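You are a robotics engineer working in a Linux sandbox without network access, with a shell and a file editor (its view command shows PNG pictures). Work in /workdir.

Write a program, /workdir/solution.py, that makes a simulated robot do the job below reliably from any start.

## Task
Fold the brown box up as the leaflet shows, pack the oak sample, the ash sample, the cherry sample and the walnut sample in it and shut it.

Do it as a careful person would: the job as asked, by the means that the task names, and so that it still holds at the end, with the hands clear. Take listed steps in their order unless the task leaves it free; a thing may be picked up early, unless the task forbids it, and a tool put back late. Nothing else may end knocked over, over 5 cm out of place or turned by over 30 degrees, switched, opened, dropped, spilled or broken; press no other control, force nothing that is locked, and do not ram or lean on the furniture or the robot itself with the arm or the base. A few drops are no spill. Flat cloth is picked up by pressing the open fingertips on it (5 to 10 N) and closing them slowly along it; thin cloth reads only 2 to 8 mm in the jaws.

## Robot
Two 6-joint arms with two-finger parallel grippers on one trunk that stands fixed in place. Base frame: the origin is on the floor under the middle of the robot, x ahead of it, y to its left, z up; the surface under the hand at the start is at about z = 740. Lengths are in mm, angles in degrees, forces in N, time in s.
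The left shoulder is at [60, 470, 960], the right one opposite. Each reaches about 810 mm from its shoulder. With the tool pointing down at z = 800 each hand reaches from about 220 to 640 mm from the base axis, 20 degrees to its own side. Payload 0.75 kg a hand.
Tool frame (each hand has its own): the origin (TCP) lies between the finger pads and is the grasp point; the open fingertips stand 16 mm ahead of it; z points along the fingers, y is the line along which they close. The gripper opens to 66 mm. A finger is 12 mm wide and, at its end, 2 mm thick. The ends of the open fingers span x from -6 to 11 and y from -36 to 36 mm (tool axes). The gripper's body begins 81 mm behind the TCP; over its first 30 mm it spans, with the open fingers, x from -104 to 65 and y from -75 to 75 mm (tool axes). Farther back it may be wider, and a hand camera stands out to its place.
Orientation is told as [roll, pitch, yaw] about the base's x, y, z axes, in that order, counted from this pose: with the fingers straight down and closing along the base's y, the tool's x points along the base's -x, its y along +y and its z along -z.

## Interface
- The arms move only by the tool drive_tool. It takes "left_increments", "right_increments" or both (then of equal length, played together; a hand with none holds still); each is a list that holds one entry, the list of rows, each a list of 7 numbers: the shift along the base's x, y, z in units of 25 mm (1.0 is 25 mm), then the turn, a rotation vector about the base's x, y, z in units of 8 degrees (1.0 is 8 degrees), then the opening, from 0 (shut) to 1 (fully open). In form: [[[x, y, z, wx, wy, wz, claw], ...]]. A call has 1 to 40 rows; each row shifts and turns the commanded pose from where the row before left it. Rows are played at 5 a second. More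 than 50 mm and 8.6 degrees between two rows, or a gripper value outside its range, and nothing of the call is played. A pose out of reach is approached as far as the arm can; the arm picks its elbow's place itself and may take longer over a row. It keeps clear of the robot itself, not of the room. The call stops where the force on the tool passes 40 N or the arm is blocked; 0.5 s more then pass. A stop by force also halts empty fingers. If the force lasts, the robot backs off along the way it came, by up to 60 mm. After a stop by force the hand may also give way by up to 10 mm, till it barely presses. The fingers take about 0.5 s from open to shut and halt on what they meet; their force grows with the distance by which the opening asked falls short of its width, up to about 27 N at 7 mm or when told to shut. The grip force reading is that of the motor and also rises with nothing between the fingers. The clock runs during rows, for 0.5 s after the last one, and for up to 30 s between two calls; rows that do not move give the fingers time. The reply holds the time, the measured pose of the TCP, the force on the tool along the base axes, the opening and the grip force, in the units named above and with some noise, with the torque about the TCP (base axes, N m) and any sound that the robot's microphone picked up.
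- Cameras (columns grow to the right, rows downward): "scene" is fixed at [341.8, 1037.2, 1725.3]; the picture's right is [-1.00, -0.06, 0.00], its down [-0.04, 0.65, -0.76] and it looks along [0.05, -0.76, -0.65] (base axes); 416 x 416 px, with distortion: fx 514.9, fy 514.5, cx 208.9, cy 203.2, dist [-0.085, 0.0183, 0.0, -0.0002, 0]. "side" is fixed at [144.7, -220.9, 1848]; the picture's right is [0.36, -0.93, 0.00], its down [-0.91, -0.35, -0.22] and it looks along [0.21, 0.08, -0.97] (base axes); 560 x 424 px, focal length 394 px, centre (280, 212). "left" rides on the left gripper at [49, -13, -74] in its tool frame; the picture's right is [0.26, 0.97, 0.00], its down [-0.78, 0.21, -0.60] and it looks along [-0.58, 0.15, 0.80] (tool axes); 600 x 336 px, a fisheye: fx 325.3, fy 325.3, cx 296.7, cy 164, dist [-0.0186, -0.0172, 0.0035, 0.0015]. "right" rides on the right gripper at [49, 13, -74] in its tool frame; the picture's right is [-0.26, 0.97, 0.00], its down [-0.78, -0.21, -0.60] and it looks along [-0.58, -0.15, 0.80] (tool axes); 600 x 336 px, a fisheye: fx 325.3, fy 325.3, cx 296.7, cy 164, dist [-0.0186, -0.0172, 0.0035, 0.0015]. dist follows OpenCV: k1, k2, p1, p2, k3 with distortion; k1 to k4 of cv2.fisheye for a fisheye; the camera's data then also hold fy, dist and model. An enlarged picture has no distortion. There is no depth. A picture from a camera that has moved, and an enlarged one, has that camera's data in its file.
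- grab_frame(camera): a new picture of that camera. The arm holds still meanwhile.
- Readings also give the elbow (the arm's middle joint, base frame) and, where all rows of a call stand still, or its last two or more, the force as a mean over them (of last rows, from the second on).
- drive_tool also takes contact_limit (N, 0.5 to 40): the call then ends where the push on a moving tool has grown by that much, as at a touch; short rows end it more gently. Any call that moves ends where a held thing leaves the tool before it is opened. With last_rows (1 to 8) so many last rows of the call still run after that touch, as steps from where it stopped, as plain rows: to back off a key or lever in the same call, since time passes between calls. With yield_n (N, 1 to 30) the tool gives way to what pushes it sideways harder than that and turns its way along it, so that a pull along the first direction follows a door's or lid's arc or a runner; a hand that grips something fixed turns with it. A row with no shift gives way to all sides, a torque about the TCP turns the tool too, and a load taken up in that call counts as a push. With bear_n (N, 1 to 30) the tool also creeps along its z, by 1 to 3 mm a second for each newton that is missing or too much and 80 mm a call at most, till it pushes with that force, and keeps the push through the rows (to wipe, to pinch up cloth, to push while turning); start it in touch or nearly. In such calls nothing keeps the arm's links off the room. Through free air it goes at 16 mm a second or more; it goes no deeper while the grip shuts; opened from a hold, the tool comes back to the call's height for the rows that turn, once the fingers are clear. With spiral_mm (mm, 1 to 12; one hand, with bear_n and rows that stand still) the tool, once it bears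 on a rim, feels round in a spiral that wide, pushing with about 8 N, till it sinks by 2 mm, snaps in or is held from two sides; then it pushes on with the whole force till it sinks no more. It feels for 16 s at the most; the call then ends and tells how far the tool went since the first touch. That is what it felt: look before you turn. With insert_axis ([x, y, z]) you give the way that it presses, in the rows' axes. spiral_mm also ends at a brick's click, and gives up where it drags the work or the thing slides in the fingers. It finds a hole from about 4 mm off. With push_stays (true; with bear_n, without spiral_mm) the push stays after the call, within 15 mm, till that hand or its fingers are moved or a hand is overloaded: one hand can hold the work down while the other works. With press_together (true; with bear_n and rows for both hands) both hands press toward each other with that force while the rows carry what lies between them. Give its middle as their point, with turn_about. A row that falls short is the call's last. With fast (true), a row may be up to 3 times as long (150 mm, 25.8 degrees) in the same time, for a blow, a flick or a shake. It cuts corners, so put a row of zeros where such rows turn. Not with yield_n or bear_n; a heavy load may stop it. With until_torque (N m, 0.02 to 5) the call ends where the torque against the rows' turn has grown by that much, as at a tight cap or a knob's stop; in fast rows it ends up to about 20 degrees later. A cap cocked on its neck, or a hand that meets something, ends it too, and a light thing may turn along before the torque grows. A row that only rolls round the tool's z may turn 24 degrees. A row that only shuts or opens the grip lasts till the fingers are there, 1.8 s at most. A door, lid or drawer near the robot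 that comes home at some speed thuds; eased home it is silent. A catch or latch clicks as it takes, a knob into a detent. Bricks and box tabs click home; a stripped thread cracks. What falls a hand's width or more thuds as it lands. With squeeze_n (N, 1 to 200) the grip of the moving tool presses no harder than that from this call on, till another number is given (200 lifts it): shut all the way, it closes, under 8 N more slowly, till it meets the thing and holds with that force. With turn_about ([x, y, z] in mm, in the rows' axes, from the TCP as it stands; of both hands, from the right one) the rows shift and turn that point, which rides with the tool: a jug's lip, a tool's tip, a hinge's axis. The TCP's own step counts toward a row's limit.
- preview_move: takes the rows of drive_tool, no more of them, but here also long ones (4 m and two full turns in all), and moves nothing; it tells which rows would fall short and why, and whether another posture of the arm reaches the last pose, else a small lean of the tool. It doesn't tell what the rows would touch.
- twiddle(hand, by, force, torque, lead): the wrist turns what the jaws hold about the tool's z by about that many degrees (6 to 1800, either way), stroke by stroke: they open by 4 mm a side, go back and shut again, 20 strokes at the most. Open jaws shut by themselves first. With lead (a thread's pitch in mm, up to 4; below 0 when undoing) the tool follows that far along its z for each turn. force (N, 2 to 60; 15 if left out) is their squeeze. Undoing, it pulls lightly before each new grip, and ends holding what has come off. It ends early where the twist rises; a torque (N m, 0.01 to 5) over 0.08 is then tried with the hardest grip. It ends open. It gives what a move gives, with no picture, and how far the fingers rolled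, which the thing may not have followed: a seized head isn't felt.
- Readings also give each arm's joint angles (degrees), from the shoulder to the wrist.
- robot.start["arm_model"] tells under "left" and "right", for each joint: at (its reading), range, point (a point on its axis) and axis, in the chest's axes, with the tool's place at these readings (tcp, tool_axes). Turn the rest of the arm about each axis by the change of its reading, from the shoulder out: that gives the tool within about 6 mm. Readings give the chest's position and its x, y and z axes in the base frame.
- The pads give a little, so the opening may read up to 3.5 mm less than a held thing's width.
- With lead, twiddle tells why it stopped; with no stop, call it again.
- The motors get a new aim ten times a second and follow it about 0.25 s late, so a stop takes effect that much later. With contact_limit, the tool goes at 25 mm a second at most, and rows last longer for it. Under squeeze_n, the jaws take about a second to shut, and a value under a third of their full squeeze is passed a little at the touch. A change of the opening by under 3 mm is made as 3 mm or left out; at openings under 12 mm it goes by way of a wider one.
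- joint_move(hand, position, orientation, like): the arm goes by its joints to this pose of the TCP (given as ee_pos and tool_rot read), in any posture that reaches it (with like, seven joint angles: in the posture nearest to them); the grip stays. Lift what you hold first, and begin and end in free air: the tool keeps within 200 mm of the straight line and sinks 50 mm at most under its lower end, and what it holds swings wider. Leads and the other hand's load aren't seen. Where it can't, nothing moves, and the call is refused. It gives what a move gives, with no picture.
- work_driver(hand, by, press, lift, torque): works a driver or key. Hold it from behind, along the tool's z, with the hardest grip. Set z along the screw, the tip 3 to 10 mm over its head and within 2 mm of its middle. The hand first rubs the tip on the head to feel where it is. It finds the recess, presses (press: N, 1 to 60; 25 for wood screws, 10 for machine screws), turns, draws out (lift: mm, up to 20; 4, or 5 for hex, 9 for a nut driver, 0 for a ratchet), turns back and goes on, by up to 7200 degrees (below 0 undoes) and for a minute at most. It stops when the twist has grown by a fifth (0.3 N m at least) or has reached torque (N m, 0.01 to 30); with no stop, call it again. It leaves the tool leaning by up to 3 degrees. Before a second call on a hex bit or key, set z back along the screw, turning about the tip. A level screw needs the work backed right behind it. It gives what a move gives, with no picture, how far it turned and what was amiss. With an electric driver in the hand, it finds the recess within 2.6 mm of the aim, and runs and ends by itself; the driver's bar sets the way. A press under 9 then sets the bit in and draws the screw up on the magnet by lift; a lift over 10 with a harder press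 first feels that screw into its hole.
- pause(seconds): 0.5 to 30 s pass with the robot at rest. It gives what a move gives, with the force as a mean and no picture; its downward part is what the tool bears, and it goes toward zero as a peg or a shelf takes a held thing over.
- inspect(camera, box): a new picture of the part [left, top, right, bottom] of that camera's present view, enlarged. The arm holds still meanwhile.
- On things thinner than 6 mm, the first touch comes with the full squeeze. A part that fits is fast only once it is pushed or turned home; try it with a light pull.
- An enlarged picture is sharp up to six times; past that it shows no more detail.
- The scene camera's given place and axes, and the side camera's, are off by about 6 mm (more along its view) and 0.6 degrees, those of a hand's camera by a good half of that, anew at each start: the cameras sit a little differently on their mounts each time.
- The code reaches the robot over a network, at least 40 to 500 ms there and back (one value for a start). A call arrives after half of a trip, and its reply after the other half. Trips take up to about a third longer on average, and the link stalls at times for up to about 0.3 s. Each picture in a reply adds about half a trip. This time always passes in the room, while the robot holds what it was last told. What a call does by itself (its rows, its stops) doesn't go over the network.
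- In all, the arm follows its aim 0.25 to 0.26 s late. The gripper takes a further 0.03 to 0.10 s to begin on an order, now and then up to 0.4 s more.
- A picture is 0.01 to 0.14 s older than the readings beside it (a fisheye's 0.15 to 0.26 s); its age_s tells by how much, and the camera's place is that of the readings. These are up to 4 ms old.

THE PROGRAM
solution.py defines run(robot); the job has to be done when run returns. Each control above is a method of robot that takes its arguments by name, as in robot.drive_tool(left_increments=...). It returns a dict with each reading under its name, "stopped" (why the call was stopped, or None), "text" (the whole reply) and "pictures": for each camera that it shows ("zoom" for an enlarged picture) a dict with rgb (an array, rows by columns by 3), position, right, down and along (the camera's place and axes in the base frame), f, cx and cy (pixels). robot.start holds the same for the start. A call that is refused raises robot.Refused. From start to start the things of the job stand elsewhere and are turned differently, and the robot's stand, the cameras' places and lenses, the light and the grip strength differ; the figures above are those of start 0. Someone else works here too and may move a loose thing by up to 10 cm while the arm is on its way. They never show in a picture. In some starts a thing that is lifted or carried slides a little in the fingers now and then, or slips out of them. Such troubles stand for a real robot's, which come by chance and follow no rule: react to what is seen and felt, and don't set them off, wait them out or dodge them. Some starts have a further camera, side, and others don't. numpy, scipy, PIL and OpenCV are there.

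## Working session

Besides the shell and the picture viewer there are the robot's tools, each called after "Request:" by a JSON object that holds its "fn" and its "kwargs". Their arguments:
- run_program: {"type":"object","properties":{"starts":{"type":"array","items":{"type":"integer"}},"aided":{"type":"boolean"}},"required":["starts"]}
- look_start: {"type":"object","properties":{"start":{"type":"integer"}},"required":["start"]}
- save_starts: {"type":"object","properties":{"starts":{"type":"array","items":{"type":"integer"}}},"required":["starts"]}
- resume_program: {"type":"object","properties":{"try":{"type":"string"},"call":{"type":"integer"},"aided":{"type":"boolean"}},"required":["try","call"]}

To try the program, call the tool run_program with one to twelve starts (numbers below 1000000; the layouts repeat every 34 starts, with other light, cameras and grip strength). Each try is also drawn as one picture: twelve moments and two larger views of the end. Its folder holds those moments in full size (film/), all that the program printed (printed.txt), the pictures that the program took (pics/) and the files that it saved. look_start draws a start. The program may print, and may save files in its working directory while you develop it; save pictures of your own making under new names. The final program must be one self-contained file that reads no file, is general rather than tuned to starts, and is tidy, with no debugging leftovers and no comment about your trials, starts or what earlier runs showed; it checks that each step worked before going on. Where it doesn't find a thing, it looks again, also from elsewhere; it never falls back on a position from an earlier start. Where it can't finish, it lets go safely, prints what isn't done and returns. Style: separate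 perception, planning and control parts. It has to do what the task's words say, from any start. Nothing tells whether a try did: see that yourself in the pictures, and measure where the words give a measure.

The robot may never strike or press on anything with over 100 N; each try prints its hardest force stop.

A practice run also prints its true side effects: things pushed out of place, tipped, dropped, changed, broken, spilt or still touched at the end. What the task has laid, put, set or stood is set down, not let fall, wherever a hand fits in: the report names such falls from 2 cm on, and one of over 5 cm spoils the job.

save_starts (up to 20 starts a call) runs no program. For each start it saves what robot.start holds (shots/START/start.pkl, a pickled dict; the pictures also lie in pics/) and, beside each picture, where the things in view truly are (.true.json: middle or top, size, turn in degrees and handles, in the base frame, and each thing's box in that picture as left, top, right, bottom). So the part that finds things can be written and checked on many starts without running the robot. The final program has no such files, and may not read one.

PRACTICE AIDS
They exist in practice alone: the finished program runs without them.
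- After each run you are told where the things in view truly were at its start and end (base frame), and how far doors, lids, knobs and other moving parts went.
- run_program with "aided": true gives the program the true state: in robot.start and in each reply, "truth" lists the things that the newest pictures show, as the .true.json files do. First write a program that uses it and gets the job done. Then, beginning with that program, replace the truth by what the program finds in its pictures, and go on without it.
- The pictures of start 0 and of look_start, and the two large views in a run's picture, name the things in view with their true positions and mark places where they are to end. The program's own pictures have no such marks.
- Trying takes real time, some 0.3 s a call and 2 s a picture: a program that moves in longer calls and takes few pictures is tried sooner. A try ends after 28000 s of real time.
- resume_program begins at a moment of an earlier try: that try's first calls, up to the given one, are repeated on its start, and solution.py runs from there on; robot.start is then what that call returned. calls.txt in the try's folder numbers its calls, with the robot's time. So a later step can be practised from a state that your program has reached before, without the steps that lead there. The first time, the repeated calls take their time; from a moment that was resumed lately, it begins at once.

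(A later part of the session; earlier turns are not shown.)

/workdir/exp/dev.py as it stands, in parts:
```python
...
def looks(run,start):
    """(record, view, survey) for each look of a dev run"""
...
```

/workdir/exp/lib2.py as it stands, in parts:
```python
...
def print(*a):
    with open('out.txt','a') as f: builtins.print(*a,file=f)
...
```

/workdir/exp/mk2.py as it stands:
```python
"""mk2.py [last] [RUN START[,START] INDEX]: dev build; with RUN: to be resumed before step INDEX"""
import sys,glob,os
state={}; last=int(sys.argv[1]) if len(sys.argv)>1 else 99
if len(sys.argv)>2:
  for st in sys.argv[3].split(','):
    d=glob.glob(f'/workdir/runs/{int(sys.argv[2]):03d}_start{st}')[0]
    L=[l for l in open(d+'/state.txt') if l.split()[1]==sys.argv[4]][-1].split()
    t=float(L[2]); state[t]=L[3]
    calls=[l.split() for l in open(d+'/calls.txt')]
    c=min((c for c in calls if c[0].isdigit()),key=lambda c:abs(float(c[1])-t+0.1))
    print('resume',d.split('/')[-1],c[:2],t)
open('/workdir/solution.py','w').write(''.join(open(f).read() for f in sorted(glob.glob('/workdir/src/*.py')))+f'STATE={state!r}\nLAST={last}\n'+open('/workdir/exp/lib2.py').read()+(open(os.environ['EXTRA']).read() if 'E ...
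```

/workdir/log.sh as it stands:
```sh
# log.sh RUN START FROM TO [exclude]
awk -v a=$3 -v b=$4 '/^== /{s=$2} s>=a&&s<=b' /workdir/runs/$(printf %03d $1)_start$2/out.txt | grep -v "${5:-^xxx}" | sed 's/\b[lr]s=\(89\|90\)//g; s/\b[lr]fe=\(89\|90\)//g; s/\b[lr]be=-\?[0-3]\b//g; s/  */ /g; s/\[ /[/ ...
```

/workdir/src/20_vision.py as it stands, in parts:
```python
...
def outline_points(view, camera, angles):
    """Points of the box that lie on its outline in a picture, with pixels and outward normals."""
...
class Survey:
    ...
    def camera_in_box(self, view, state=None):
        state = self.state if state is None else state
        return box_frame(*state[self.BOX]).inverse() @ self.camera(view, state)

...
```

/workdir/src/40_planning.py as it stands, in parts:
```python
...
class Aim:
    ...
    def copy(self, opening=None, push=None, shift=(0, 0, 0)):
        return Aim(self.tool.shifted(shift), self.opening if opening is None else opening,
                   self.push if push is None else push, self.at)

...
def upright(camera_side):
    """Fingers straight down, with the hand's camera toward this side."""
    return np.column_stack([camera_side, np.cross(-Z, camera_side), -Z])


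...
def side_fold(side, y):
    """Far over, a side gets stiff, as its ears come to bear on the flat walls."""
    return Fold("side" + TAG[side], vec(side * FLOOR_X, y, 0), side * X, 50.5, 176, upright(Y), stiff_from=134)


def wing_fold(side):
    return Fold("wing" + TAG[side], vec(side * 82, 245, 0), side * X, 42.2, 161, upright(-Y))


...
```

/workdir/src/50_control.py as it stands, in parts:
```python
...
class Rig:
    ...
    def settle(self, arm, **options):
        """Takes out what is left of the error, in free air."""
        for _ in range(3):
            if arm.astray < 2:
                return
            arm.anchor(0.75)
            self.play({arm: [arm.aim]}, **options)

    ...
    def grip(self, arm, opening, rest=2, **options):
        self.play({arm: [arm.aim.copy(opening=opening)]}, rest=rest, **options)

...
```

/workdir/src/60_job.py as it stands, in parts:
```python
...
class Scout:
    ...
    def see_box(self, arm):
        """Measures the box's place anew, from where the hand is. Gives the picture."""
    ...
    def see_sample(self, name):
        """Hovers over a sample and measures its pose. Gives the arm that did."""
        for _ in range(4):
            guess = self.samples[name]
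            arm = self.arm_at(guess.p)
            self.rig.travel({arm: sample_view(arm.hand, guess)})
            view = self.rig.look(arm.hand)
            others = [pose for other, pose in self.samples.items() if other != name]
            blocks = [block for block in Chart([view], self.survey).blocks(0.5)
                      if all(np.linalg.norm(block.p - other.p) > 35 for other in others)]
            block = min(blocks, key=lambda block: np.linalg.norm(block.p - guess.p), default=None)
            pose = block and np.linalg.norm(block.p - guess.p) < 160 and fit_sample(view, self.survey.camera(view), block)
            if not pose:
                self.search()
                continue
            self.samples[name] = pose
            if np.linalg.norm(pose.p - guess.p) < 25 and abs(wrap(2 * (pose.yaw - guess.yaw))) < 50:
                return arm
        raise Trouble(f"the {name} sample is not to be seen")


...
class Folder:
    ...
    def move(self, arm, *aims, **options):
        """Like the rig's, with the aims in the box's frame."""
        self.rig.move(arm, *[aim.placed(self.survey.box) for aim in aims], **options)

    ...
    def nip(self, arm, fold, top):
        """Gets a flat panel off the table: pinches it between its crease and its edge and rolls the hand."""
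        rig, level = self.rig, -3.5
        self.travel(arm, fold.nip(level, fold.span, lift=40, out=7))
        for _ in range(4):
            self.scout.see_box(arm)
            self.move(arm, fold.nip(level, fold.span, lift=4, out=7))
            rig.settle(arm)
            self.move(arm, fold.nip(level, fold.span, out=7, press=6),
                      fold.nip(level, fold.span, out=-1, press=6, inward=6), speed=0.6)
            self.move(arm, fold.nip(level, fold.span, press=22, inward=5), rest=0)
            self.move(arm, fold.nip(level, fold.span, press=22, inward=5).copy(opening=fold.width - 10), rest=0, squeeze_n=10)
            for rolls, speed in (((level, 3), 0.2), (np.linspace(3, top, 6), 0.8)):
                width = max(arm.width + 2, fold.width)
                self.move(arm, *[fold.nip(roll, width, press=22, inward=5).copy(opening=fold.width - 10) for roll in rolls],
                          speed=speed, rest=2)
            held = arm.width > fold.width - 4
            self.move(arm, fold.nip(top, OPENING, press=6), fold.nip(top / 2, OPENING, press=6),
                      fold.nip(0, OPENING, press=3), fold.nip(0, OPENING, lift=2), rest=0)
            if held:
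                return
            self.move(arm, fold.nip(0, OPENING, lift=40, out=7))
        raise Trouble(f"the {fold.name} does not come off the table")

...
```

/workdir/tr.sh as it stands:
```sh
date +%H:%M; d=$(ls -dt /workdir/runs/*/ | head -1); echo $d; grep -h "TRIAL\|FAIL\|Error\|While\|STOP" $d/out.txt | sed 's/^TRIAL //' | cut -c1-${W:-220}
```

Request:
{"fn": "resume_program", "kwargs": {"try": "059_start4440", "call": 64, "aided": true}}

```text
start 4440: the program ran to its end; ended at 241 s after 49 calls; force stops 0; side effects: sample box is still touched; picture: runs/062_start4440/film.png
truly, at the start (base frame, mm): brown box middle [353.0, -13.0, 741.0], turned 13.0 degrees; oak sample middle [230.0, 417.0, 750.0], turned -60.0 degrees; brown box inside top [352.0, -12.0, 743.0], turned 13.0 degrees; ash sample middle [317.0, -298.0, 750.0], turned 31.0 degrees; cherry sample middle [536.0, 398.0, 750.0], turned 47.0 degrees; walnut sample middle [416.0, -437.0, 750.0], turned 121.0 degrees; brown box right lid wing middle [400.0, 235.0, 741.0], turned to 0.0 degrees (shut 90.0, open 0.0); brown box lid middle [302.0, 209.0, 741.0], turned to 0.0 degrees (shut 90.0, open 0.0); brown box right back ear middle [436.0, 125.0, 741.0], turned to 0.0 degrees (shut 90.0, open 0.0); brown box back wall middle [327.0, 100.0, 741.0], turned to -0.0 degrees (shut 90.0, open 0.0); brown box front wall middle [379.0, -127.0, 741.0], turned to -0.0 degrees (shut 90.0, open 0.0); brown box left front ear middle [270.0, -153.0, 741.0], turned to -0.0 degrees (shut 90.0, open 0.0); brown box wall top middle [385.0, -155.0, 741.0], turned to -0.0 degrees (shut 90.0, open 0.0); brown box inner wall middle [391.0, -182.0, 741.0], turned to 0.0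 degrees (shut 90.0, open 0.0); brown box lid flap middle [278.0, 313.0, 741.0], turned to 0.0 degrees (shut 90.0, open 0.0); brown box left lid wing middle [202.0, 190.0, 741.0], turned to 0.0 degrees (shut 90.0, open 0.0)
truly, at the end (base frame, mm): brown box middle [401.0, -69.0, 741.0], turned 1.0 degrees; oak sample middle [283.0, 466.0, 750.0], turned -60.0 degrees; brown box inside top [401.0, -68.0, 743.0], turned 1.0 degrees; ash sample middle [485.0, -353.0, 750.0], turned 16.0 degrees; cherry sample middle [536.0, 398.0, 750.0], turned 47.0 degrees; walnut sample middle [416.0, -437.0, 750.0], turned 121.0 degrees; brown box back wall middle [399.0, 47.0, 742.0], turned to 0.4 degrees (shut 90.0, open 0.0); brown box left side middle [290.0, -71.0, 746.0], turned to 9.5 degrees (shut 90.0, open 0.0); brown box left front ear middle [292.0, -189.0, 746.0], turned to 0.0 degrees (shut 90.0, open 0.0); brown box left back ear middle [288.0, 45.0, 746.0], turned to 0.1 degrees (shut 90.0, open 0.0); brown box right back ear middle [510.0, 49.0, 745.0], turned to 0.1 degrees (shut 90.0, open 0.0); brown box right side middle [513.0, -67.0, 745.0], turned to 7.8 degrees (shut 90.0, open 0.0); brown box front wall middle [403.0, -186.0, 742.0], turned to 0.5 degrees (shut 90.0, open 0.0); brown box lid middle [397.0, 159.0, 742.0], turned to -0.5 degrees (shut 90.0, open 0.0); brown box wall top middle [404.0, -215.0, 742.0], turned to -0.0 degrees (shut 90.0, open 0.0); brown box inner wall middle [404.0, -242.0, 742.0], turned to -0.0 degrees (shut 90.0, open 0.0)
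truly, parts that move: brown box right lid wing turns from 90 (shut) to 0 (open) degrees: 0 at the start, 0 to 34.5 on the way, 12.2 at the end; brown box lid turns from 90 (shut) to 0 (open) degrees: 0 at the start, -0.5 to 0.3 on the way, -0.5 at the end; brown box right back ear turns from 90 (shut) to 0 (open) degrees: 0 at the start, 0 to 0.1 on the way, 0.1 at the end; brown box back wall turns from 90 (shut) to 0 (open) degrees: -0 at the start, -0.2 to 0.4 on the way, 0.4 at the end; brown box front wall turns from 90 (shut) to 0 (open) degrees: -0 at the start, -0 to 0.5 on the way, 0.5 at the end; brown box left front ear turns from 90 (shut) to 0 (open) degrees: -0 at the start, -0 to 0.1 on the way, 0 at the end; brown box wall top turns from 90 (shut) to 0 (open) degrees: -0 at the start, -0 to -0 on the way, -0 at the end; brown box inner wall turns from 90 (shut) to 0 (open) degrees: 0 at the start, 0 to 0 on the way, -0 at the end
```

```bash
cd /workdir && ./tr.sh
```

```text
17:10
/workdir/runs/062_start4440/
wing+ 15 8 22 -3.5 set 12.2 B(0,-0,0) 
   r-3.6 a0.3 w50.6 g0 x-3.8 z5.9 F-0,2 | r-2.9 a0.5 w51.1 g2 x-8.5 z1.5 F15,2 | r-3.0 a0.3 w51.1 g2 x-8.5 z1.3 F7,25 | r-3.0 a0.4 w51.1 g12 x-8.5 z1.2 F7,26
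   r25.1 a34.5 w48.4 g12 x-10.6 z0.8 F14,22
wing- 15 8 22 -3.5 set 12.2 B(-0,-1,-1) 
   r-3.4 a0.4 w52.0 g0 x-3.2 z6.9 F1,1 | r-2.9 a0.4 w52.6 g2 x-11.4 z1.4 F11,7 | r-2.9 a0.3 w52.6 g2 x-11.5 z1.3 F8,28 | r-2.9 a0.3 w52.4 g12 x-11.6 z1.3 F11,27
   r26.3 a30.8 w40.9 g13 x-8.4 z-0.8 F16,25
side+ 15 8 22 -3.5 set 7.7 B(-2,-2,-1) 
   r-3.5 a0.1 w59.6 g0 x-3.0 z7.1 F3,1 | r-3.0 a0.1 w60.8 g4 x-9.6 z0.7 F13,2 | r-3.0 a0.0 w60.1 g3 x-9.3 z0.5 F5,25 | r-2.8 a0.2 w57.4 g15 x-8.2 z0.1 F12,27
   r24.4 a8.9 w39.8 g0 x-15.4 z-3.2 F12,19
side- 15 8 22 -3.5 set 9.5 B(-1,0,0) 
   r-3.4 a0.2 w59.9 g0 x-2.3 z6.5 F-1,1 | r-2.7 a0.1 w61.0 g3 x-10.8 z0.9 F11,7 | r-2.7 a0.1 w61.0 g3 x-11.1 z0.8 F8,27 | r-2.7 a0.1 w59.2 g14 x-10.6 z0.7 F9,28
   r26.5 a28.9 w46.4 g16 x-6.1 z-1.8 F16,25
```

```bash
cd /workdir && python3 - <<'E'
s=open('exp/x2.py').read()
s=s[:s.index('V=[dict')]+'''V=[dict(squeeze=13,inward=8,press=23,steps=((24,0.3),)),dict(squeeze=16,inward=9,steps=((24,0.3),))]
'''
open('exp/x2.py','w').write(s)
p=open('src/40_planning.py').read()
p=p.replace('50.5, 176, upright(Y), stiff_from=134)','50.5, 176, upright(Y), 13, stiff_from=134)').replace('42.2, 161, upright(-Y))','42.2, 161, upright(-Y), 15)')
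open('src/40_planning.py','w').write(p)
E
EXTRA=exp/x2.py python3 exp/mk2.py 99 59 4440,2447 3
```

```text
resume 059_start4440 ['64', '96.5'] 96.5
resume 059_start2447 ['64', '123.5'] 123.5
```

Request:
{"fn": "resume_program", "kwargs": {"try": "059_start4440", "call": 64, "aided": true}}

```text
start 4440: the program ran to its end; ended at 232 s after 49 calls; force stops 0; side effects: sample box is still touched; picture: runs/063_start4440/film.png
truly, at the start (base frame, mm): brown box middle [353.0, -13.0, 741.0], turned 13.0 degrees; oak sample middle [230.0, 417.0, 750.0], turned -60.0 degrees; brown box inside top [352.0, -12.0, 743.0], turned 13.0 degrees; ash sample middle [317.0, -298.0, 750.0], turned 31.0 degrees; cherry sample middle [536.0, 398.0, 750.0], turned 47.0 degrees; walnut sample middle [416.0, -437.0, 750.0], turned 121.0 degrees; brown box right lid wing middle [400.0, 235.0, 741.0], turned to 0.0 degrees (shut 90.0, open 0.0); brown box lid middle [302.0, 209.0, 741.0], turned to 0.0 degrees (shut 90.0, open 0.0); brown box right back ear middle [436.0, 125.0, 741.0], turned to 0.0 degrees (shut 90.0, open 0.0); brown box back wall middle [327.0, 100.0, 741.0], turned to -0.0 degrees (shut 90.0, open 0.0); brown box front wall middle [379.0, -127.0, 741.0], turned to -0.0 degrees (shut 90.0, open 0.0); brown box left front ear middle [270.0, -153.0, 741.0], turned to -0.0 degrees (shut 90.0, open 0.0); brown box wall top middle [385.0, -155.0, 741.0], turned to -0.0 degrees (shut 90.0, open 0.0); brown box inner wall middle [391.0, -182.0, 741.0], turned to 0.0 degrees (shut 90.0, open 0.0); brown box lid flap middle [278.0, 313.0, 741.0], turned to 0.0 degrees (shut 90.0, open 0.0); brown box left lid wing middle [202.0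, 190.0, 741.0], turned to 0.0 degrees (shut 90.0, open 0.0)
truly, at the end (base frame, mm): brown box middle [400.0, -69.0, 741.0], turned 1.0 degrees; oak sample middle [283.0, 466.0, 750.0], turned -60.0 degrees; brown box inside top [400.0, -67.0, 743.0], turned 1.0 degrees; ash sample middle [485.0, -353.0, 750.0], turned 16.0 degrees; cherry sample middle [536.0, 398.0, 750.0], turned 47.0 degrees; walnut sample middle [416.0, -437.0, 750.0], turned 121.0 degrees; brown box back wall middle [397.0, 48.0, 742.0], turned to 0.3 degrees (shut 90.0, open 0.0); brown box left side middle [289.0, -72.0, 747.0], turned to 12.2 degrees (shut 90.0, open 0.0); brown box left front ear middle [292.0, -189.0, 747.0], turned to 0.0 degrees (shut 90.0, open 0.0); brown box left back ear middle [286.0, 45.0, 747.0], turned to 0.1 degrees (shut 90.0, open 0.0); brown box right back ear middle [508.0, 50.0, 746.0], turned to 0.1 degrees (shut 90.0, open 0.0); brown box right side middle [511.0, -66.0, 746.0], turned to 9.5 degrees (shut 90.0, open 0.0); brown box front wall middle [403.0, -186.0, 742.0], turned to 0.1 degrees (shut 90.0, open 0.0); brown box lid middle [394.0, 159.0, 742.0], turned to -0.3 degrees (shut 90.0, open 0.0); brown box wall top middle [404.0, -214.0, 742.0], turned to 0.0 degrees (shut 90.0, open 0.0); brown box inner wall middle [404.0, -242.0, 742.0], turned to 0.0 degrees (shut 90.0, open 0.0)
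truly, parts that move: brown box right lid wing turns from 90 (shut) to 0 (open) degrees: 0 at the start, 0 to 36.4 on the way, 14 at the end; brown box lid turns from 90 (shut) to 0 (open) degrees: 0 at the start, -0.3 to 0.3 on the way, -0.3 at the end; brown box right back ear turns from 90 (shut) to 0 (open) degrees: 0 at the start, 0 to 0.1 on the way, 0.1 at the end; brown box back wall turns from 90 (shut) to 0 (open) degrees: -0 at the start, -0.2 to 0.3 on the way, 0.3 at the end; brown box front wall turns from 90 (shut) to 0 (open) degrees: -0 at the start, -0 to 0.1 on the way, 0.1 at the end; brown box left front ear turns from 90 (shut) to 0 (open) degrees: -0 at the start, -0 to 0.1 on the way, 0 at the end; brown box wall top turns from 90 (shut) to 0 (open) degrees: -0 at the start, -0 to -0 on the way, 0 at the end; brown box inner wall turns from 90 (shut) to 0 (open) degrees: 0 at the start, 0 to 0 on the way, 0 at the end
```

```bash
cd /workdir && ./tr.sh
```

```text
17:13
/workdir/runs/063_start4440/
wing+ 13 8 23 -3.5 set 14.0 B(0,-1,0) 
   r-3.6 a0.3 w56.5 g0 x-7.7 z7.9 F-1,2 | r-3.1 a0.3 w57.8 g4 x-14.4 z1.8 F12,3 | r-3.0 a0.2 w57.6 g3 x-14.2 z1.5 F5,24 | r-2.8 a0.3 w56.0 g11 x-13.2 z1.3 F8,25
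   r23.9 a36.4 w52.9 g12 x-15.6 z1.0 F14,23
wing- 13 8 23 -3.5 set 13.8 B(-0,-0,-0) 
   r-3.5 a0.4 w57.1 g0 x-9.2 z7.9 F-1,1 | r-2.9 a0.4 w58.3 g4 x-16.8 z2.0 F11,10 | r-2.9 a0.3 w58.1 g4 x-16.8 z1.9 F8,30 | r-2.8 a0.4 w55.4 g12 x-15.8 z1.3 F11,31
   r24.4 a36.8 w52.4 g10 x-17.7 z0.7 F13,27
side+ 13 8 23 -3.5 set 9.5 B(-2,-1,-1) 
   r-3.5 a0.1 w62.5 g0 x-5.4 z7.0 F7,-1 | r-3.1 a0.1 w63.7 g4 x-13.7 z0.3 F17,2 | r-2.9 a0.0 w63.4 g2 x-13.2 z-0.1 F2,26 | r-2.7 a0.2 w59.9 g11 x-11.9 z-0.3 F15,29
   r24.1 a32.3 w57.1 g10 x-12.5 z-0.5 F19,17
side- 13 8 23 -3.5 set 12.2 B(-1,-0,-0) 
   r-3.4 a0.2 w63.0 g0 x-4.9 z7.8 F0,2 | r-2.7 a0.1 w64.3 g3 x-13.7 z0.3 F11,8 | r-2.5 a0.1 w64.3 g4 x-13.9 z0.0 F10,26 | r-2.5 a0.1 w63.5 g11 x-13.8 z0.0 F10,28
   r24.8 a34.2 w59.0 g11 x-15.6 z-0.5 F10,24
```

Request:
{"fn": "resume_program", "kwargs": {"try": "059_start2447", "call": 64, "aided": true}}

```text
start 2447: the program ran to its end; ended at 284 s after 52 calls; force stops 0; side effects: sample box is still touched; picture: runs/064_start2447/film.png
truly, at the start (base frame, mm): brown box middle [364.0, -117.0, 741.0], turned 5.0 degrees; oak sample middle [235.0, 305.0, 750.0], turned 142.0 degrees; brown box inside top [364.0, -116.0, 743.0], turned 5.0 degrees; ash sample middle [291.0, -445.0, 750.0], turned 150.0 degrees; cherry sample middle [386.0, 359.0, 750.0], turned -78.0 degrees; walnut sample middle [497.0, -462.0, 750.0], turned -22.0 degrees; brown box lid middle [343.0, 110.0, 741.0], turned to 0.0 degrees (shut 90.0, open 0.0); brown box left lid wing middle [241.0, 104.0, 741.0], turned to 0.0 degrees (shut 90.0, open 0.0); brown box back wall middle [353.0, -1.0, 741.0], turned to -0.0 degrees (shut 90.0, open 0.0); brown box right lid wing middle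 [444.0, 123.0, 741.0], turned to 0.0 degrees (shut 90.0, open 0.0); brown box lid flap middle [333.0, 217.0, 741.0], turned to 0.0 degrees (shut 90.0, open 0.0); brown box left back ear middle [242.0, -12.0, 741.0], turned to 0.0 degrees (shut 90.0, open 0.0); brown box right back ear middle [464.0, 9.0, 741.0], turned to 0.0 degrees (shut 90.0, open 0.0); brown box front wall middle [375.0, -234.0, 741.0], turned to -0.0 degrees (shut 90.0, open 0.0); brown box wall top middle [377.0, -262.0, 741.0], turned to -0.0 degrees (shut 90.0, open 0.0); brown box inner wall middle [380.0, -290.0, 741.0], turned to 0.0 degrees (shut 90.0, open 0.0)
truly, at the end (base frame, mm): brown box middle [400.0, -64.0, 741.0], turned 2.0 degrees; oak sample middle [486.0, 361.0, 750.0], turned 165.0 degrees; brown box inside top [400.0, -62.0, 743.0], turned 2.0 degrees; ash sample middle [291.0, -445.0, 750.0], turned 150.0 degrees; cherry sample middle [386.0, 359.0, 750.0], turned -78.0 degrees; walnut sample middle [497.0, -462.0, 750.0], turned -22.0 degrees; brown box back wall middle [396.0, 53.0, 741.0], turned to 0.3 degrees (shut 90.0, open 0.0); brown box left side middle [289.0, -68.0, 747.0], turned to 11.7 degrees (shut 90.0, open 0.0); brown box left front ear middle [294.0, -185.0, 747.0], turned to 0.0 degrees (shut 90.0, open 0.0); brown box right back ear middle [507.0, 56.0, 746.0], turned to 0.1 degrees (shut 90.0, open 0.0); brown box left back ear middle [285.0, 48.0, 747.0], turned to 0.1 degrees (shut 90.0, open 0.0); brown box right side middle [512.0, -60.0, 746.0], turned to 10.0 degrees (shut 90.0, open 0.0); brown box front wall middle [404.0, -181.0, 742.0], turned to 0.0 degrees (shut 90.0, open 0.0); brown box lid middle [392.0, 164.0, 742.0], turned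 to -0.3 degrees (shut 90.0, open 0.0); brown box wall top middle [405.0, -209.0, 742.0], turned to -0.0 degrees (shut 90.0, open 0.0); brown box inner wall middle [406.0, -237.0, 742.0], turned to -0.0 degrees (shut 90.0, open 0.0)
truly, parts that move: brown box lid turns from 90 (shut) to 0 (open) degrees: 0 at the start, -0.3 to 0.2 on the way, -0.3 at the end; brown box left lid wing turns from 90 (shut) to 0 (open) degrees: 0 at the start, 0 to 37.9 on the way, 14.9 at the end; brown box back wall turns from 90 (shut) to 0 (open) degrees: -0 at the start, -0.2 to 0.3 on the way, 0.3 at the end; brown box right lid wing turns from 90 (shut) to 0 (open) degrees: 0 at the start, 0 to 33.3 on the way, 12.1 at the end; brown box lid flap turns from 90 (shut) to 0 (open) degrees: 0 at the start, 0 to 0.2 on the way, 0.2 at the end; brown box left back ear turns from 90 (shut) to 0 (open) degrees: 0 at the start, 0 to 0.1 on the way, 0.1 at the end; brown box right back ear turns from 90 (shut) to 0 (open) degrees: 0 at the start, 0 to 0.1 on the way, 0.1 at the end; brown box front wall turns from 90 (shut) to 0 (open) degrees: -0 at the start, -0 to -0 on the way, 0 at the end
```

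```bash
cd /workdir && ./tr.sh
```

```text
17:18
/workdir/runs/064_start2447/
wing+ 13 8 23 -3.5 set 12.1 B(2,0,0) 
   r-3.8 a0.2 w57.0 g0 x-8.4 z7.9 F-1,1 | r-3.7 a0.2 w58.1 g3 x-15.7 z2.2 F10,3 | r-3.5 a0.1 w58.0 g3 x-15.7 z1.4 F2,24 | r-3.0 a0.2 w50.8 g13 x-12.5 z0.7 F9,22
   r23.9 a33.3 w48.5 g11 x-13.1 z0.6 F19,17
wing- 13 8 23 -3.5 set 14.9 B(0,-1,-1) 
   r-3.6 a0.2 w55.8 g0 x-9.1 z6.5 F-2,-2 | r-3.0 a0.3 w57.6 g4 x-15.0 z1.5 F12,10 | r-2.9 a0.2 w57.6 g5 x-15.0 z1.3 F11,28 | r-2.9 a0.2 w57.1 g11 x-14.9 z1.2 F12,29
   r24.5 a37.9 w53.6 g12 x-18.0 z0.2 F14,27
side+ 13 8 23 -3.5 set 10.0 B(-1,-3,-0) 
   r-3.9 a0.1 w64.9 g0 x-7.2 z5.7 F-7,2 | r-3.3 a0.1 w64.1 g4 x-14.9 z0.1 F13,2 | r-3.3 a0.0 w63.4 g2 x-14.5 z-0.2 F2,26 | r-2.9 a0.1 w60.7 g11 x-13.3 z-0.6 F10,27
   r23.9 a32.9 w58.1 g11 x-14.7 z-0.3 F18,20
side- 13 8 23 -3.5 set 11.7 B(0,-1,-0) 
   r-3.9 a0.1 w62.7 g0 x-5.8 z8.0 F1,1 | r-3.0 a0.1 w64.3 g3 x-12.6 z1.6 F11,10 | r-2.9 a0.0 w64.3 g4 x-12.8 z1.4 F9,29 | r-2.4 a0.1 w59.0 g12 x-10.3 z0.8 F13,28
   r25.1 a32.8 w56.6 g12 x-11.2 z-0.1 F18,29
```

```bash
cd /workdir && python3 - <<'E'
p=open('src/60_job.py').read()
old=p[p.index("        for _ in range(4):\n            self.scout.see_box(arm)\n            self.move(arm, fold.nip(level"):p.index("            held = arm.width")]
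new='''        for squeeze in (13, 16, 12, 18):
            self.scout.see_box(arm)
            self.move(arm, fold.nip(level, fold.span, lift=4, out=7))
            rig.settle(arm)
            self.move(arm, fold.nip(level, fold.span, out=7, press=6),
                      fold.nip(level, fold.span, out=-1, press=6, inward=6), speed=0.6)
            self.move(arm, fold.nip(level, fold.span, press=22, inward=8), rest=0)
            rig.grip(arm, fold.width - 10, rest=0, squeeze_n=squeeze)
            width = max(arm.width + 2, fold.width)
            self.move(arm, *[fold.nip(roll, width, press=22, inward=8).copy(opening=fold.width - 10)
                             for roll in np.linspace(level, top, 7)], speed=0.3, rest=2)
'''
p=p.replace(old,new)
open('src/60_job.py','w').write(p)
E
./log.sh 59 3071 0 2 'take\|set_down\|put\|settle\|slide' | cut -c1-130 | head -120
```

```text
== 0 finding the box and the samples real 0 oak[414, 372, 750]-34/0 ash[475, -340, 750]-108/0 che[549, 373, 750]48/0 wal[663, -267
 see scene True [510. 562. 0.1 1.3] [486.4 -49. 18. ] [-3.6 1. 0. ] B(2,-6,-0)
 see side True [604. 648. 0.1 0.9] [485.6 -48.7 18.2] [-0.9 0.3 0.2] B(3,-6,-0)
 see left True [223. 311. 0.1 3.8] [491.9 -55.2 18.2] [6.4 -6.5 0. ] B(-1,2,-0)
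 see right True [225. 282. 0.1 1.1] [493.9 -54.1 18.3] [1.9 1.1 0.1] B(-4,1,-0)
6 explore<attempt L[-50 274 192] e[-0 -2 -0] F[0 -1 3] w66 R[-171 -91 190] e[1 1 -2] F[-1 -0 1] w66 B(-4,1,-0) 
 missing left 0.000 | 
 see left True [124. 303. 0.1 1.4] [494.5 -54.7 18.3] [0.6 -0.6 -0. ] B(-4,2,-0)
 missing right 0.007 | 
 see right True [176. 374. 0.1 1.8] [494.3 -54.1 18.3] [-0.2 0.6 -0. ] B(-4,1,-0)
11 explore<attempt L[-59 235 156] e[-0 1 0] F[2 -3 -2] w66 R[-152 -54 157] e[1 -1 1] F[6 2 -1] w66 B(-4,1,-0) 
 missing left 0.007 | 
 see left True [92. 182. 0.1 2.6] [495.9 -56.6 18.3] [1.6 -2.5 -0. ] B(-5,4,-0)
 missing right 0.005 | 
 see right True [174. 225. 0.2 1.9] [497.2 -55.1 18.4] [1.3 1.6 0.1] B(-7,3,-0)
19 explore<attempt L[-10 260 157] e[2 -1 1] F[-1 4 -0] w66 R[-135 -103 157] e[-2 -0 1] F[6 3 -1] w66 B(-7,3,-0) 
 missing left 0.014 | 
 see left True [149. 225. 0.1 1.1] [498.1 -55.8 18.3] [0.8 -0.7 -0. ] B(-7,4,-0)
 missing right 0.004 | 
 see right True [225. 277. 0.2 1.2] [498.6 -55.4 18.4] [0.6 0.4 0. ] B(-8,4,-0)
24 explore<attempt L[30 282 161] e[0 0 -1] F[-3 3 -1] w66 R[-110 -146 164] e[3 -1 2] F[-9 -1 -1] w66 B(-8,4,-0) 
 missing left 0.001 | 
 see left True [89. 252. 0.1 1.6] [499.7 -56.3 18.3] [1. -0.9 -0.1] B(-8,5,-0)
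 missing right 0.005 | 
 see right True [120. 367. 0.2 2. ] [498.1 -57.7 18.2] [-1.5 -1.4 -0.1] B(-7,6,-0)
29 overview<explore L[63 422 196] e[-1 0 -1] F[4 -4 -0] w66 R[-164 -266 196] e[-1 2 -1] F[5 1 -1] w66 B(-7,6,-0) 
33 overview<explore L[15 558 218] e[-0 -1 -1] F[4 -2 0] w66 R[-283 -349 218] e[-0 0 0] F[3 -1 -0] w66 B(-7,6,-0) 
offsets ['scene', 'side'] [-1.2 -0.2 -0.1 4.3 -2.4 3.8] [-1.3 -0.1 0.4 1.8 -1.5 -0.6] {'oak': '[424 368]', 'ash': '[480 -344]', 'c
== 1 making room real 65 oak[414, 372, 750]-34/0 ash[475, -340, 750]-108/0 che[549, 373, 750]48/0 wal[663, -267, 750]92/0
42 see_sample<reach_for R[14 -256 107] e[-1 1 1] F[-6 0 -1] w66 B(-7,6,-0) 
57 see_sample<reach_for R[-18 -427 106] e[1 -1 1] F[-4 1 0] w64 B(-7,6,-0) 
== 2 laying the blank out real 84 oak[414, 372, 750]-34/0 ash[475, -340, 750]-108/0 che[549, 373, 750]48/0 wal[610, -384, 750]91/0
64 find_box<lay_out L[-59 285 169] e[0 -0 1] F[-3 4 -1] w66 R[-187 -93 166] e[-2 1 -2] F[3 3 -2] w64 B(-7,6,-0) 
 missing left 0.000 | 
 missing right 0.004 | 
 see left True [122. 315. 0.1 0.5] [497.1 -57.5 18.1] [-1. 0.3 -0.1] B(-6,6,-0)
 see right True [170. 369. 0.1 0.8] [497.9 -57.2 18.2] [0.8 0.3 0.1] B(-7,6,-0)
70 drag<lay_out R[2 -80 17] e[2 0 2] F[1 0 2] w0 L[0 273 14] e[0 3 -1] F[-1 2 2] w0 B(-7,6,-0) 
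72 drag<lay_out R[-1 -81 3] e[-1 -1 -0] F[-5 -1 15] w0 L[0 272 4] e[0 2 1] F[-3 6 21] w0 B(-7,6,-0) 
76 drag<lay_out R[-119 -54 4] e[2 0 1] F[8 0 7] w0 L[-24 282 5] e[-1 -1 2] F[4 -3 7] w0 B(-58,15,-5) 
77 drag<lay_out R[-123 -56 15] e[-2 -2 -3] F[3 1 -2] w0 L[-25 282 16] e[-2 -0 -2] F[0 -0 -3] w0 B(-58,14,-5) 
81 find_box<lay_out L[-44 265 169] e[1 -1 1] F[1 0 -1] w66 R[-52 -151 167] e[-1 -1 -1] F[1 1 -2] w66 B(41,3,11) 
 missing left 0.014 | 
 missing right 0.139 | 
 seek [447 -66] 14 was [397. -66. 2.] | 
 see left True [160. 319. 0.1 0.6] [445.8 -64.8 12.4] [-1.2 1.2 -1.6] B(-7,4,1)
 see right True [227. 392. 0.1 0.8] [445.1 -64.8 12.4] [-0.7 0. -0. ] B(-6,4,1)
88 drag<lay_out R[0 -80 16] e[0 0 1] F[-1 -1 2] w0 L[-1 269 14] e[-1 -1 -1] F[-1 1 1] w0 B(-6,4,1) 
89 drag<lay_out R[-3 -81 1] e[-3 -1 -2] F[-5 -2 15] w0 L[-1 271 5] e[-1 1 2] F[-3 4 17] w0 B(-6,4,1) 
93 drag<lay_out R[-123 -55 2] e[-4 2 -1] F[2 0 3] w0 L[7 275 5] e[5 4 2] F[-5 3 13] w0 B(-33,10,-6) 
95 drag<lay_out R[-122 -57 16] e[-2 1 -2] F[3 2 -4] w0 L[4 271 20] e[3 0 2] F[1 -0 -3] w0 B(-33,10,-6) 
98 find_box<lay_out L[-43 267 167] e[2 1 -1] F[2 -2 -2] w66 R[-50 -151 168] e[1 -0 0] F[-2 -0 -2] w66 B(14,4,4) 
 missing left 0.000 | 
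 missing right 0.044 | 
 see left True [146. 347. 0.1 1.8] [417.8 -65.5 5.4] [20.8 0.5 3.4] B(-6,4,1)
 see right True [183. 402. 0.2 0.9] [417.8 -65.1 5.5] [-0. 0.4 0.1] B(-6,4,1)
103 drag<lay_out R[2 -80 15] e[2 0 0] F[0 -1 1] w0 L[-0 270 15] e[-0 0 0] F[-1 1 2] w0 B(-6,4,1) 
105 drag<lay_out R[-2 -82 2] e[-2 -2 -1] F[0 -0 15] w0 L[-2 270 5] e[-2 0 2] F[-3 2 17] w0 B(-6,4,1) 
108 drag<lay_out R[-87 -73 2] e[-2 1 -1] F[5 1 6] w0 L[-18 268 4] e[-2 -1 1] F[5 -2 6] w0 B(-38,2,-3) 
110 drag<lay_out R[-89 -74 15] e[-4 0 -3] F[2 1 -4] w0 L[-19 268 18] e[-4 -1 0] F[1 -1 -3] w0 B(-39,1,-3) 
113 find_box<lay_out L[-47 265 169] e[-2 -1 1] F[1 -1 -2] w66 R[-53 -152 165] e[-3 -1 -3] F[-0 0 -2] w66 B(-18,-1,0) 
 missing left 0.032 | 
 missing right 0.034 | 
 see left True [138. 304. 0.1 0.8] [386.5 -70. 1.9] [-10.5 -4. -0.1] B(-7,2,0)
 see right True [139. 288. 0.2 0.4] [386.2 -70. 1.9] [-0.3 0. -0. ] B(-7,2,0)
118 drag<lay_out R[0 -77 16] e[0 3 1] F[0 -1 1] w0 L[2 268 16] e[2 -2 1] F[0 -1 2] w0 B(-7,2,0) 
120 drag<lay_out R[-2 -82 2] e[-2 -2 -1] F[-2 -0 15] w0 L[-1 272 5] e[-1 2 2] F[-2 2 19] w0 B(-7,2,0) 
123 drag<lay_out R[60 -66 2] e[1 -5 -1] F[-8 -4 9] w0 L[56 288 4] e[-1 -1 1] F[-9 1 15] w0 B(42,19,-1) 
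125 drag<lay_out R[62 -65 18] e[3 -4 0] F[1 0 -2] w0 L[58 289 19] e[1 -1 1] F[3 -3 -2] w0 B(43,19,-1) 
128 find_box<lay_out L[-46 267 167] e[-2 1 -1] F[1 -1 -2] w66 R[-50 -153 167] e[1 -2 -1] F[3 3 -0] w66 B(33,15,-1) 
 missing left 0.029 | 
 missing right 0.109 | 
 seek [437 -56] 2 was [397. -66. 2.] | 
 see left True [179. 438. 0.1 0.4] [436.4 -52.3 1.2] [-0.6 3.7 -0.8] B(-7,2,-0)
 see right True [216. 458. 0.1 0.7] [436.1 -52.7 1.2] [-0.3 -0.4 -0. ] B(-7,3,-0)
136 drag<lay_out R[1 -77 18] e[1 3 3] F[-1 -1 2] w0 L[0 272 15] e[0 2 0] F[-2 2 2] w0 B(-7,3,-0) 
137 drag<lay_out R[-2 -80 2] e[-2 -0 -1] F[-0 1 16] w0 L[0 271 5] e[0 1 2] F[-3 3 16] w0 B(-7,3,-0) 
141 drag<lay_out R[-85 -108 2] e[-1 -1 -1] F[7 4 8] w0 L[-93 239 5] e[2 -3 2] F[4 -0 6] w0 B(-72,-22,3) 
143 drag<lay_out R[-88 -110 15] e[-4 -3 -3] F[1 3 -3] w0 L[-97 241 16] e[-2 -1 -2] F[0 -1 -3] w0 B(-73,-22,3) 
146 find_box<lay_out L[-44 265 169] e[0 -1 1] F[0 1 -3] w66 R[-53 -153 167] e[-2 -3 -1] F[-0 0 -3] w66 B(-33,-9,2) 
 missing left 0.148 | 
 missing right 0.082 | 
 seek [367 -76] 2 was [397. -66. 2.] | 
 see left True [146. 263. 0.1 0.8] [371.2 -78.4 4.1] [4.2 -2.4 2.1] B(-7,3,-0)
 see right True [124. 255. 0.1 0.4] [371. -78.3 4.1] [-0.2 0.1 -0. ] B(-7,3,-0)
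152 drag<lay_out R[-1 -79 14] e[-1 1 -1] F[-2 -3 1] w0 L[-0 270 13] e[-0 -0 -2] F[-2 1 2] w0 B(-7,3,-0) 
154 drag<lay_out R[-2 -81 2] e[-2 -1 -1] F[-2 -2 14] w0 L[-0 272 4] e[-0 2 1] F[-4 3 17] w0 B(-7,3,-0) 
158 drag<lay_out R[67 -54 1] e[2 -3 -2] F[-4 -3 11] w0 L[101 297 5] e[0 0 2] F[-8 2 13] w0 B(61,26,-4) 
159 drag<lay_out R[70 -52 17] e[5 -1 -1] F[2 2 -2] w0 L[102 297 19] e[2 0 1] F[3 -3 -2] w0 B(61,26,-4) 
163 find_box<lay_out L[-45 266 168] e[-0 0 0] F[5 -4 -0] w66 R[-50 -151 168] e[1 -0 -0] F[3 3 -0] w66 B(34,17,-2) 
 missing left 0.050 | 
 missing right 0.116 | 
 seek [427 -56] -2 was [397. -66. 2.] | 
 see left True [226. 451. 0.1 1. ] [438.3 -50.3 -0.5] [11.3 5.7 1.5] B(-8,2,0)
 see right True [231. 471. 0.1 1.1] [437.7 -50.7 -0.5] [-0.6 -0.3 -0. ] B(-8,3,0)
170 drag<lay_out R[0 -79 16] e[0 1 1] F[-1 -0 2] w0 L[2 268 17] e[2 -2 2] F[1 0 1] w0 B(-8,3,0) 
172 drag<lay_out R[-3 -80 2] e[-3 -0 -1] F[-4 -4 14] w0 L[-2 271 4] e[-2 1 1] F[-4 3 18] w0 B(-8,3,0) 
175 drag<lay_out R[-81 -113 2] e[-1 -0 -1] F[7 4 5] w0 L[-111 235 4] e[1 -0 1] F[6 -1 8] w0 B(-75,-26,5) 
177 drag<lay_out R[-83 -115 16] e[-3 -2 -2] F[1 1 -3] w0 L[-114 237 16] e[-2 2 -2] F[2 -2 -3] w0 B(-76,-26,5) 
180 find_box<lay_out L[-47 267 166] e[-3 1 -2] F[-3 4 0] w66 R[-51 -151 168] e[-0 -1 -0] F[0 1 -2] w66 B(-36,-9,3) 
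 missing left 0.167 | 
 missing right 0.091 | 
 seek [367 -76] 6 was [397. -66. 2.] | 
 see left True [145. 255. 0.1 0.6] [368. -78.4 4.5] [1. -2.4 -1.5] B(-7,3,0)
 see right True [125. 252. 0.1 0.3] [368. -78.5 4.6] [0.1 -0.1 0. ] B(-7,3,0)
187 drag<lay_out R[1 -78 15] e[1 2 0] F[1 0 2] w0 L[2 271 16] e[2 1 1] F[-0 0 2] w0 B(-7,3,0) 
188 drag<lay_out R[-3 -82 2] e[-3 -2 -1] F[-1 0 16] w0 L[-1 272 4] e[-1 2 1] F[-2 5 18] w0 B(-7,3,0) 
192 drag<lay_out R[68 -58 2] e[-0 -4 -1] F[-8 -7 10] w0 L[107 294 4] e[-1 -0 1] F[-7 1 14] w0 B(64,23,-5) 
194 drag<lay_out R[70 -58 18] e[2 -4 0] F[-0 -0 -3] w0 L[109 294 17] e[1 -0 -1] F[0 -1 -3] w0 B(64,23,-5) 
While laying the blank out: the box does not come to its place.
195 let_go<attempt L[67 287 18] e[2 -1 0] F[0 -0 -2] w14 B(34,15,-2) 
197 lift<let_go L[65 288 92] e[0 1 -1] F[1 -1 -3] w14 B(34,15,-2) 
199 let_go<attempt R[44 -63 20] e[4 -2 2] F[4 4 -2] w14 B(34,15,-2) 
201 lift<let_go R[41 -66 89] e[1 -4 -2] F[0 0 -2] w14 B(34,15,-2) 
206 recover<attempt L[20 486 129] e[0 0 -1] F[4 -0 -1] w66 R[-11 -356 129] e[-2 -2 -1] F[5 0 -2] w64 B(34,15,-2) 
209 find_box<recover L[-47 264 168] e[-2 -2 -0] F[-3 4 -0] w66 R[-50 -149 167] e[1 1 -1] F[-2 -2 0] w64 B(34,15,-2) 
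 missing left 0.057 | 
 missing right 0.111 | 
 seek [437 -56] -2 was [397. -66. 2.] | 
 see left True [226. 447. 0.1 0.5] [438.2 -52.3 -0.4] [1.2 3.7 1.6] B(-8,2,0)
```

```bash
cd /workdir && cat exp/dev.py | sed -n 1,80p | grep -n "def " ; python3 - <<'E'
import sys; sys.path.insert(0,'exp')
from dev import *
L=list(looks(59,3071))
for i,(r,v,s) in enumerate(L):
    if 690<r['clock']<765: print(i,r['tag'],r['name'],r['clock'])
E
```

```text
5:def loadview(png,joints=None):
7:def truth(s):
12:def truebox(th):
23:def loadlog(f):
29:def rundir(n): return glob.glob(f'/workdir/runs/{int(n):03d}_*')[0]
30:def looks(run,start):
67 see_box<fold_up left 709.5
68 see_box<nip left 714.8
69 find_box<lay_out left 742.6
70 find_box<lay_out right 742.6
71 see_box<nip left 759.5
```

```bash
cd /workdir && python3 - <<'E'
import sys; sys.path.insert(0,'exp')
from dev import *
L=list(looks(59,3071))
ims=[]
for i in (64,66,67,68):
    r,v,s=L[i]; print(i,r['tag'],r['clock'])
    im=v.rgb.copy()
    pts,px,n=outline_points(v,s.camera_in_box(v),s.angles); print(len(pts))
    for p in px: cv2.circle(im,tuple(int(x) for x in p),1,(255,0,0),-1)
    ims.append(im)
cv2.imwrite('/tmp/m.png',np.vstack([np.hstack(ims[:2]),np.hstack(ims[2:])])[...,::-1])
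E
```

```text
64 see_box<nip 615.1
138
66 see_box<nip 666.3
123
67 see_box<fold_up 709.5
107
68 see_box<nip 714.8
83
```

View /tmp/m.png

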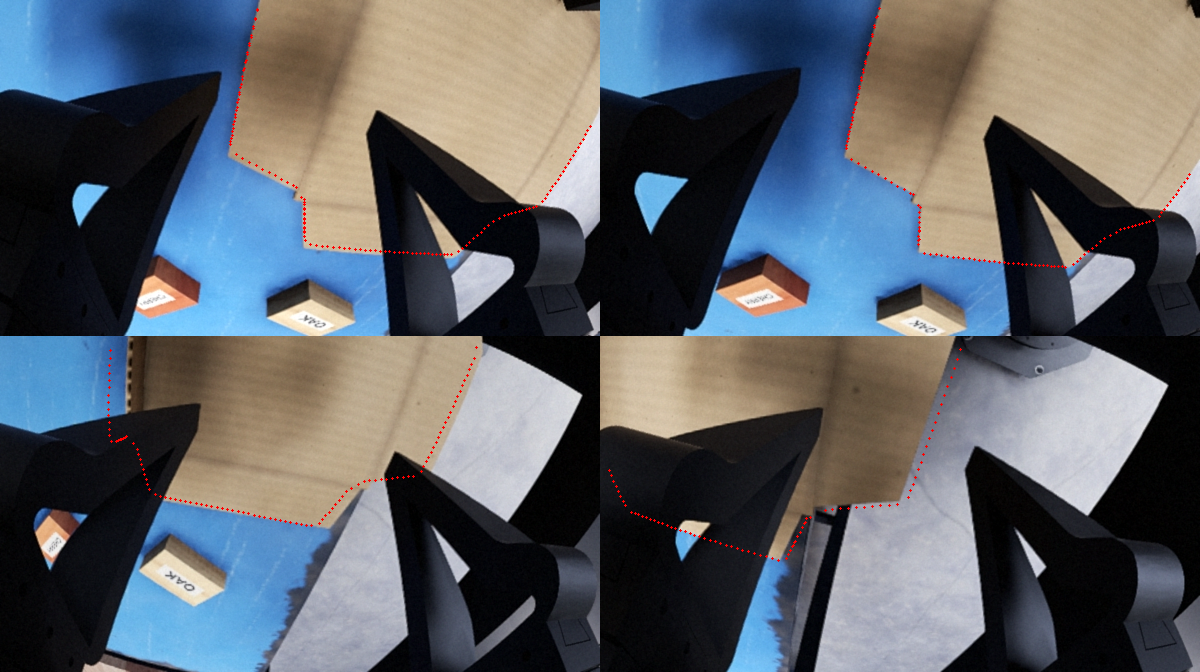

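```bash
cd /workdir && cat > exp/edge.py <<'E'
import sys,glob,pickle,zlib,base64,numpy as np,cv2
ims=[]
for run in sys.argv[1:]:
  for d in sorted(glob.glob(f'/workdir/runs/{int(run):03d}_*'),key=lambda d:int(d.split('start')[1])%34):
    l=open(d+'/state.txt').readline().split()
    s=pickle.loads(zlib.decompress(base64.b64decode(l[3]))); b=s['bare']; st=int(d.split('start')[1])
    b=cv2.morphologyEx(np.uint8(b),cv2.MORPH_OPEN,np.ones((3,3)))>0
    near=[100+4*np.argmax(b[:,int((y+760)/4)]) for y in (-500,-400,400,500)]
    far=[100+4*(len(b)-np.argmax(b[::-1,int((y+760)/4)])) for y in (-450,450)]
    print(st,st%34,near,far,np.round(s['survey']['state'][36:]))
    im=np.dstack([b*120,b*160,b*255]).astype(np.uint8)[::-1,::-1].copy(); cv2.putText(im,f'{st%34}',(5,20),0,0.7,(255,255,255),2)
    for x in (260,): cv2.line(im,(0,len(b)-(x-100)//4),(380,len(b)-(x-100)//4),(255,0,0),1)
    ims.append(im)
while len(ims)%4: ims.append(ims[0]*0)
cv2.imwrite('/tmp/m.png',np.vstack([np.hstack(ims[i:i+4]) for i in range(0,len(ims),4)])[...,::-1])
E
python3 exp/edge.py 58 59
```

```text
116 14 [np.int64(200), np.int64(120), np.int64(152), np.int64(152)] [np.int64(900), np.int64(900)] [ 423. -117.   13.]
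355 15 [np.int64(200), np.int64(200), np.int64(192), np.int64(216)] [np.int64(900), np.int64(900)] [395. -96.  34.]
699 19 [np.int64(184), np.int64(184), np.int64(180), np.int64(180)] [np.int64(900), np.int64(900)] [304.  -4.   7.]
1075 21 [np.int64(200), np.int64(196), np.int64(184), np.int64(128)] [np.int64(900), np.int64(900)] [353.  42.  38.]
1722 22 [np.int64(188), np.int64(192), np.int64(192), np.int64(264)] [np.int64(820), np.int64(900)] [ 371. -103.   26.]
2641 23 [np.int64(192), np.int64(200), np.int64(204), np.int64(200)] [np.int64(900), np.int64(900)] [392.  -3.  21.]
3424 24 [np.int64(200), np.int64(196), np.int64(180), np.int64(176)] [np.int64(900), np.int64(900)] [278. -27.  21.]
6859 25 [np.int64(192), np.int64(200), np.int64(204), np.int64(200)] [np.int64(900), np.int64(900)] [416. -16.  17.]
11348 26 [np.int64(120), np.int64(100), np.int64(152), np.int64(116)] [np.int64(900), np.int64(900)] [338. -12.  28.]
34028 28 [np.int64(236), np.int64(100), np.int64(100), np.int64(100)] [np.int64(900), np.int64(900)] [391.  13.  16.]
170029 29 [np.int64(184), np.int64(100), np.int64(100), np.int64(100)] [np.int64(900), np.int64(900)] [303. -33.  14.]
680030 30 [np.int64(248), np.int64(256), np.int64(244), np.int64(248)] [np.int64(900), np.int64(900)] [ 451. -116.   33.]
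3071 11 [np.int64(100), np.int64(100), np.int64(300), np.int64(308)] [np.int64(900), np.int64(900)] [498. -58.  18.]
26433 15 [np.int64(192), np.int64(188), np.int64(124), np.int64(132)] [np.int64(900), np.int64(900)] [394. -97.  34.]
357 17 [np.int64(204), np.int64(212), np.int64(204), np.int64(204)] [np.int64(900), np.int64(900)] [345. -18. 167.]
732 18 [np.int64(196), np.int64(196), np.int64(200), np.int64(196)] [np.int64(900), np.int64(900)] [ 423.   45. -176.]
102053 19 [np.int64(188), np.int64(188), np.int64(184), np.int64(180)] [np.int64(900), np.int64(900)] [304.  -4.   7.]
4440 20 [np.int64(196), np.int64(192), np.int64(192), np.int64(192)] [np.int64(900), np.int64(900)] [353. -13.  13.]
306021 21 [np.int64(196), np.int64(100), np.int64(128), np.int64(100)] [np.int64(900), np.int64(900)] [351.  43.  38.]
10565 25 [np.int64(192), np.int64(196), np.int64(200), np.int64(196)] [np.int64(900), np.int64(900)] [415. -16.  17.]
6827 27 [np.int64(176), np.int64(180), np.int64(172), np.int64(584)] [np.int64(900), np.int64(900)] [ 357. -128.    2.]
1731 31 [np.int64(188), np.int64(172), np.int64(184), np.int64(140)] [np.int64(900), np.int64(900)] [ 346. -120.  -35.]
1154 32 [np.int64(152), np.int64(152), np.int64(160), np.int64(152)] [np.int64(900), np.int64(900)] [ 440.   13. -170.]
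2447 33 [np.int64(188), np.int64(188), np.int64(180), np.int64(180)] [np.int64(900), np.int64(900)] [ 363. -118.    6.]
```

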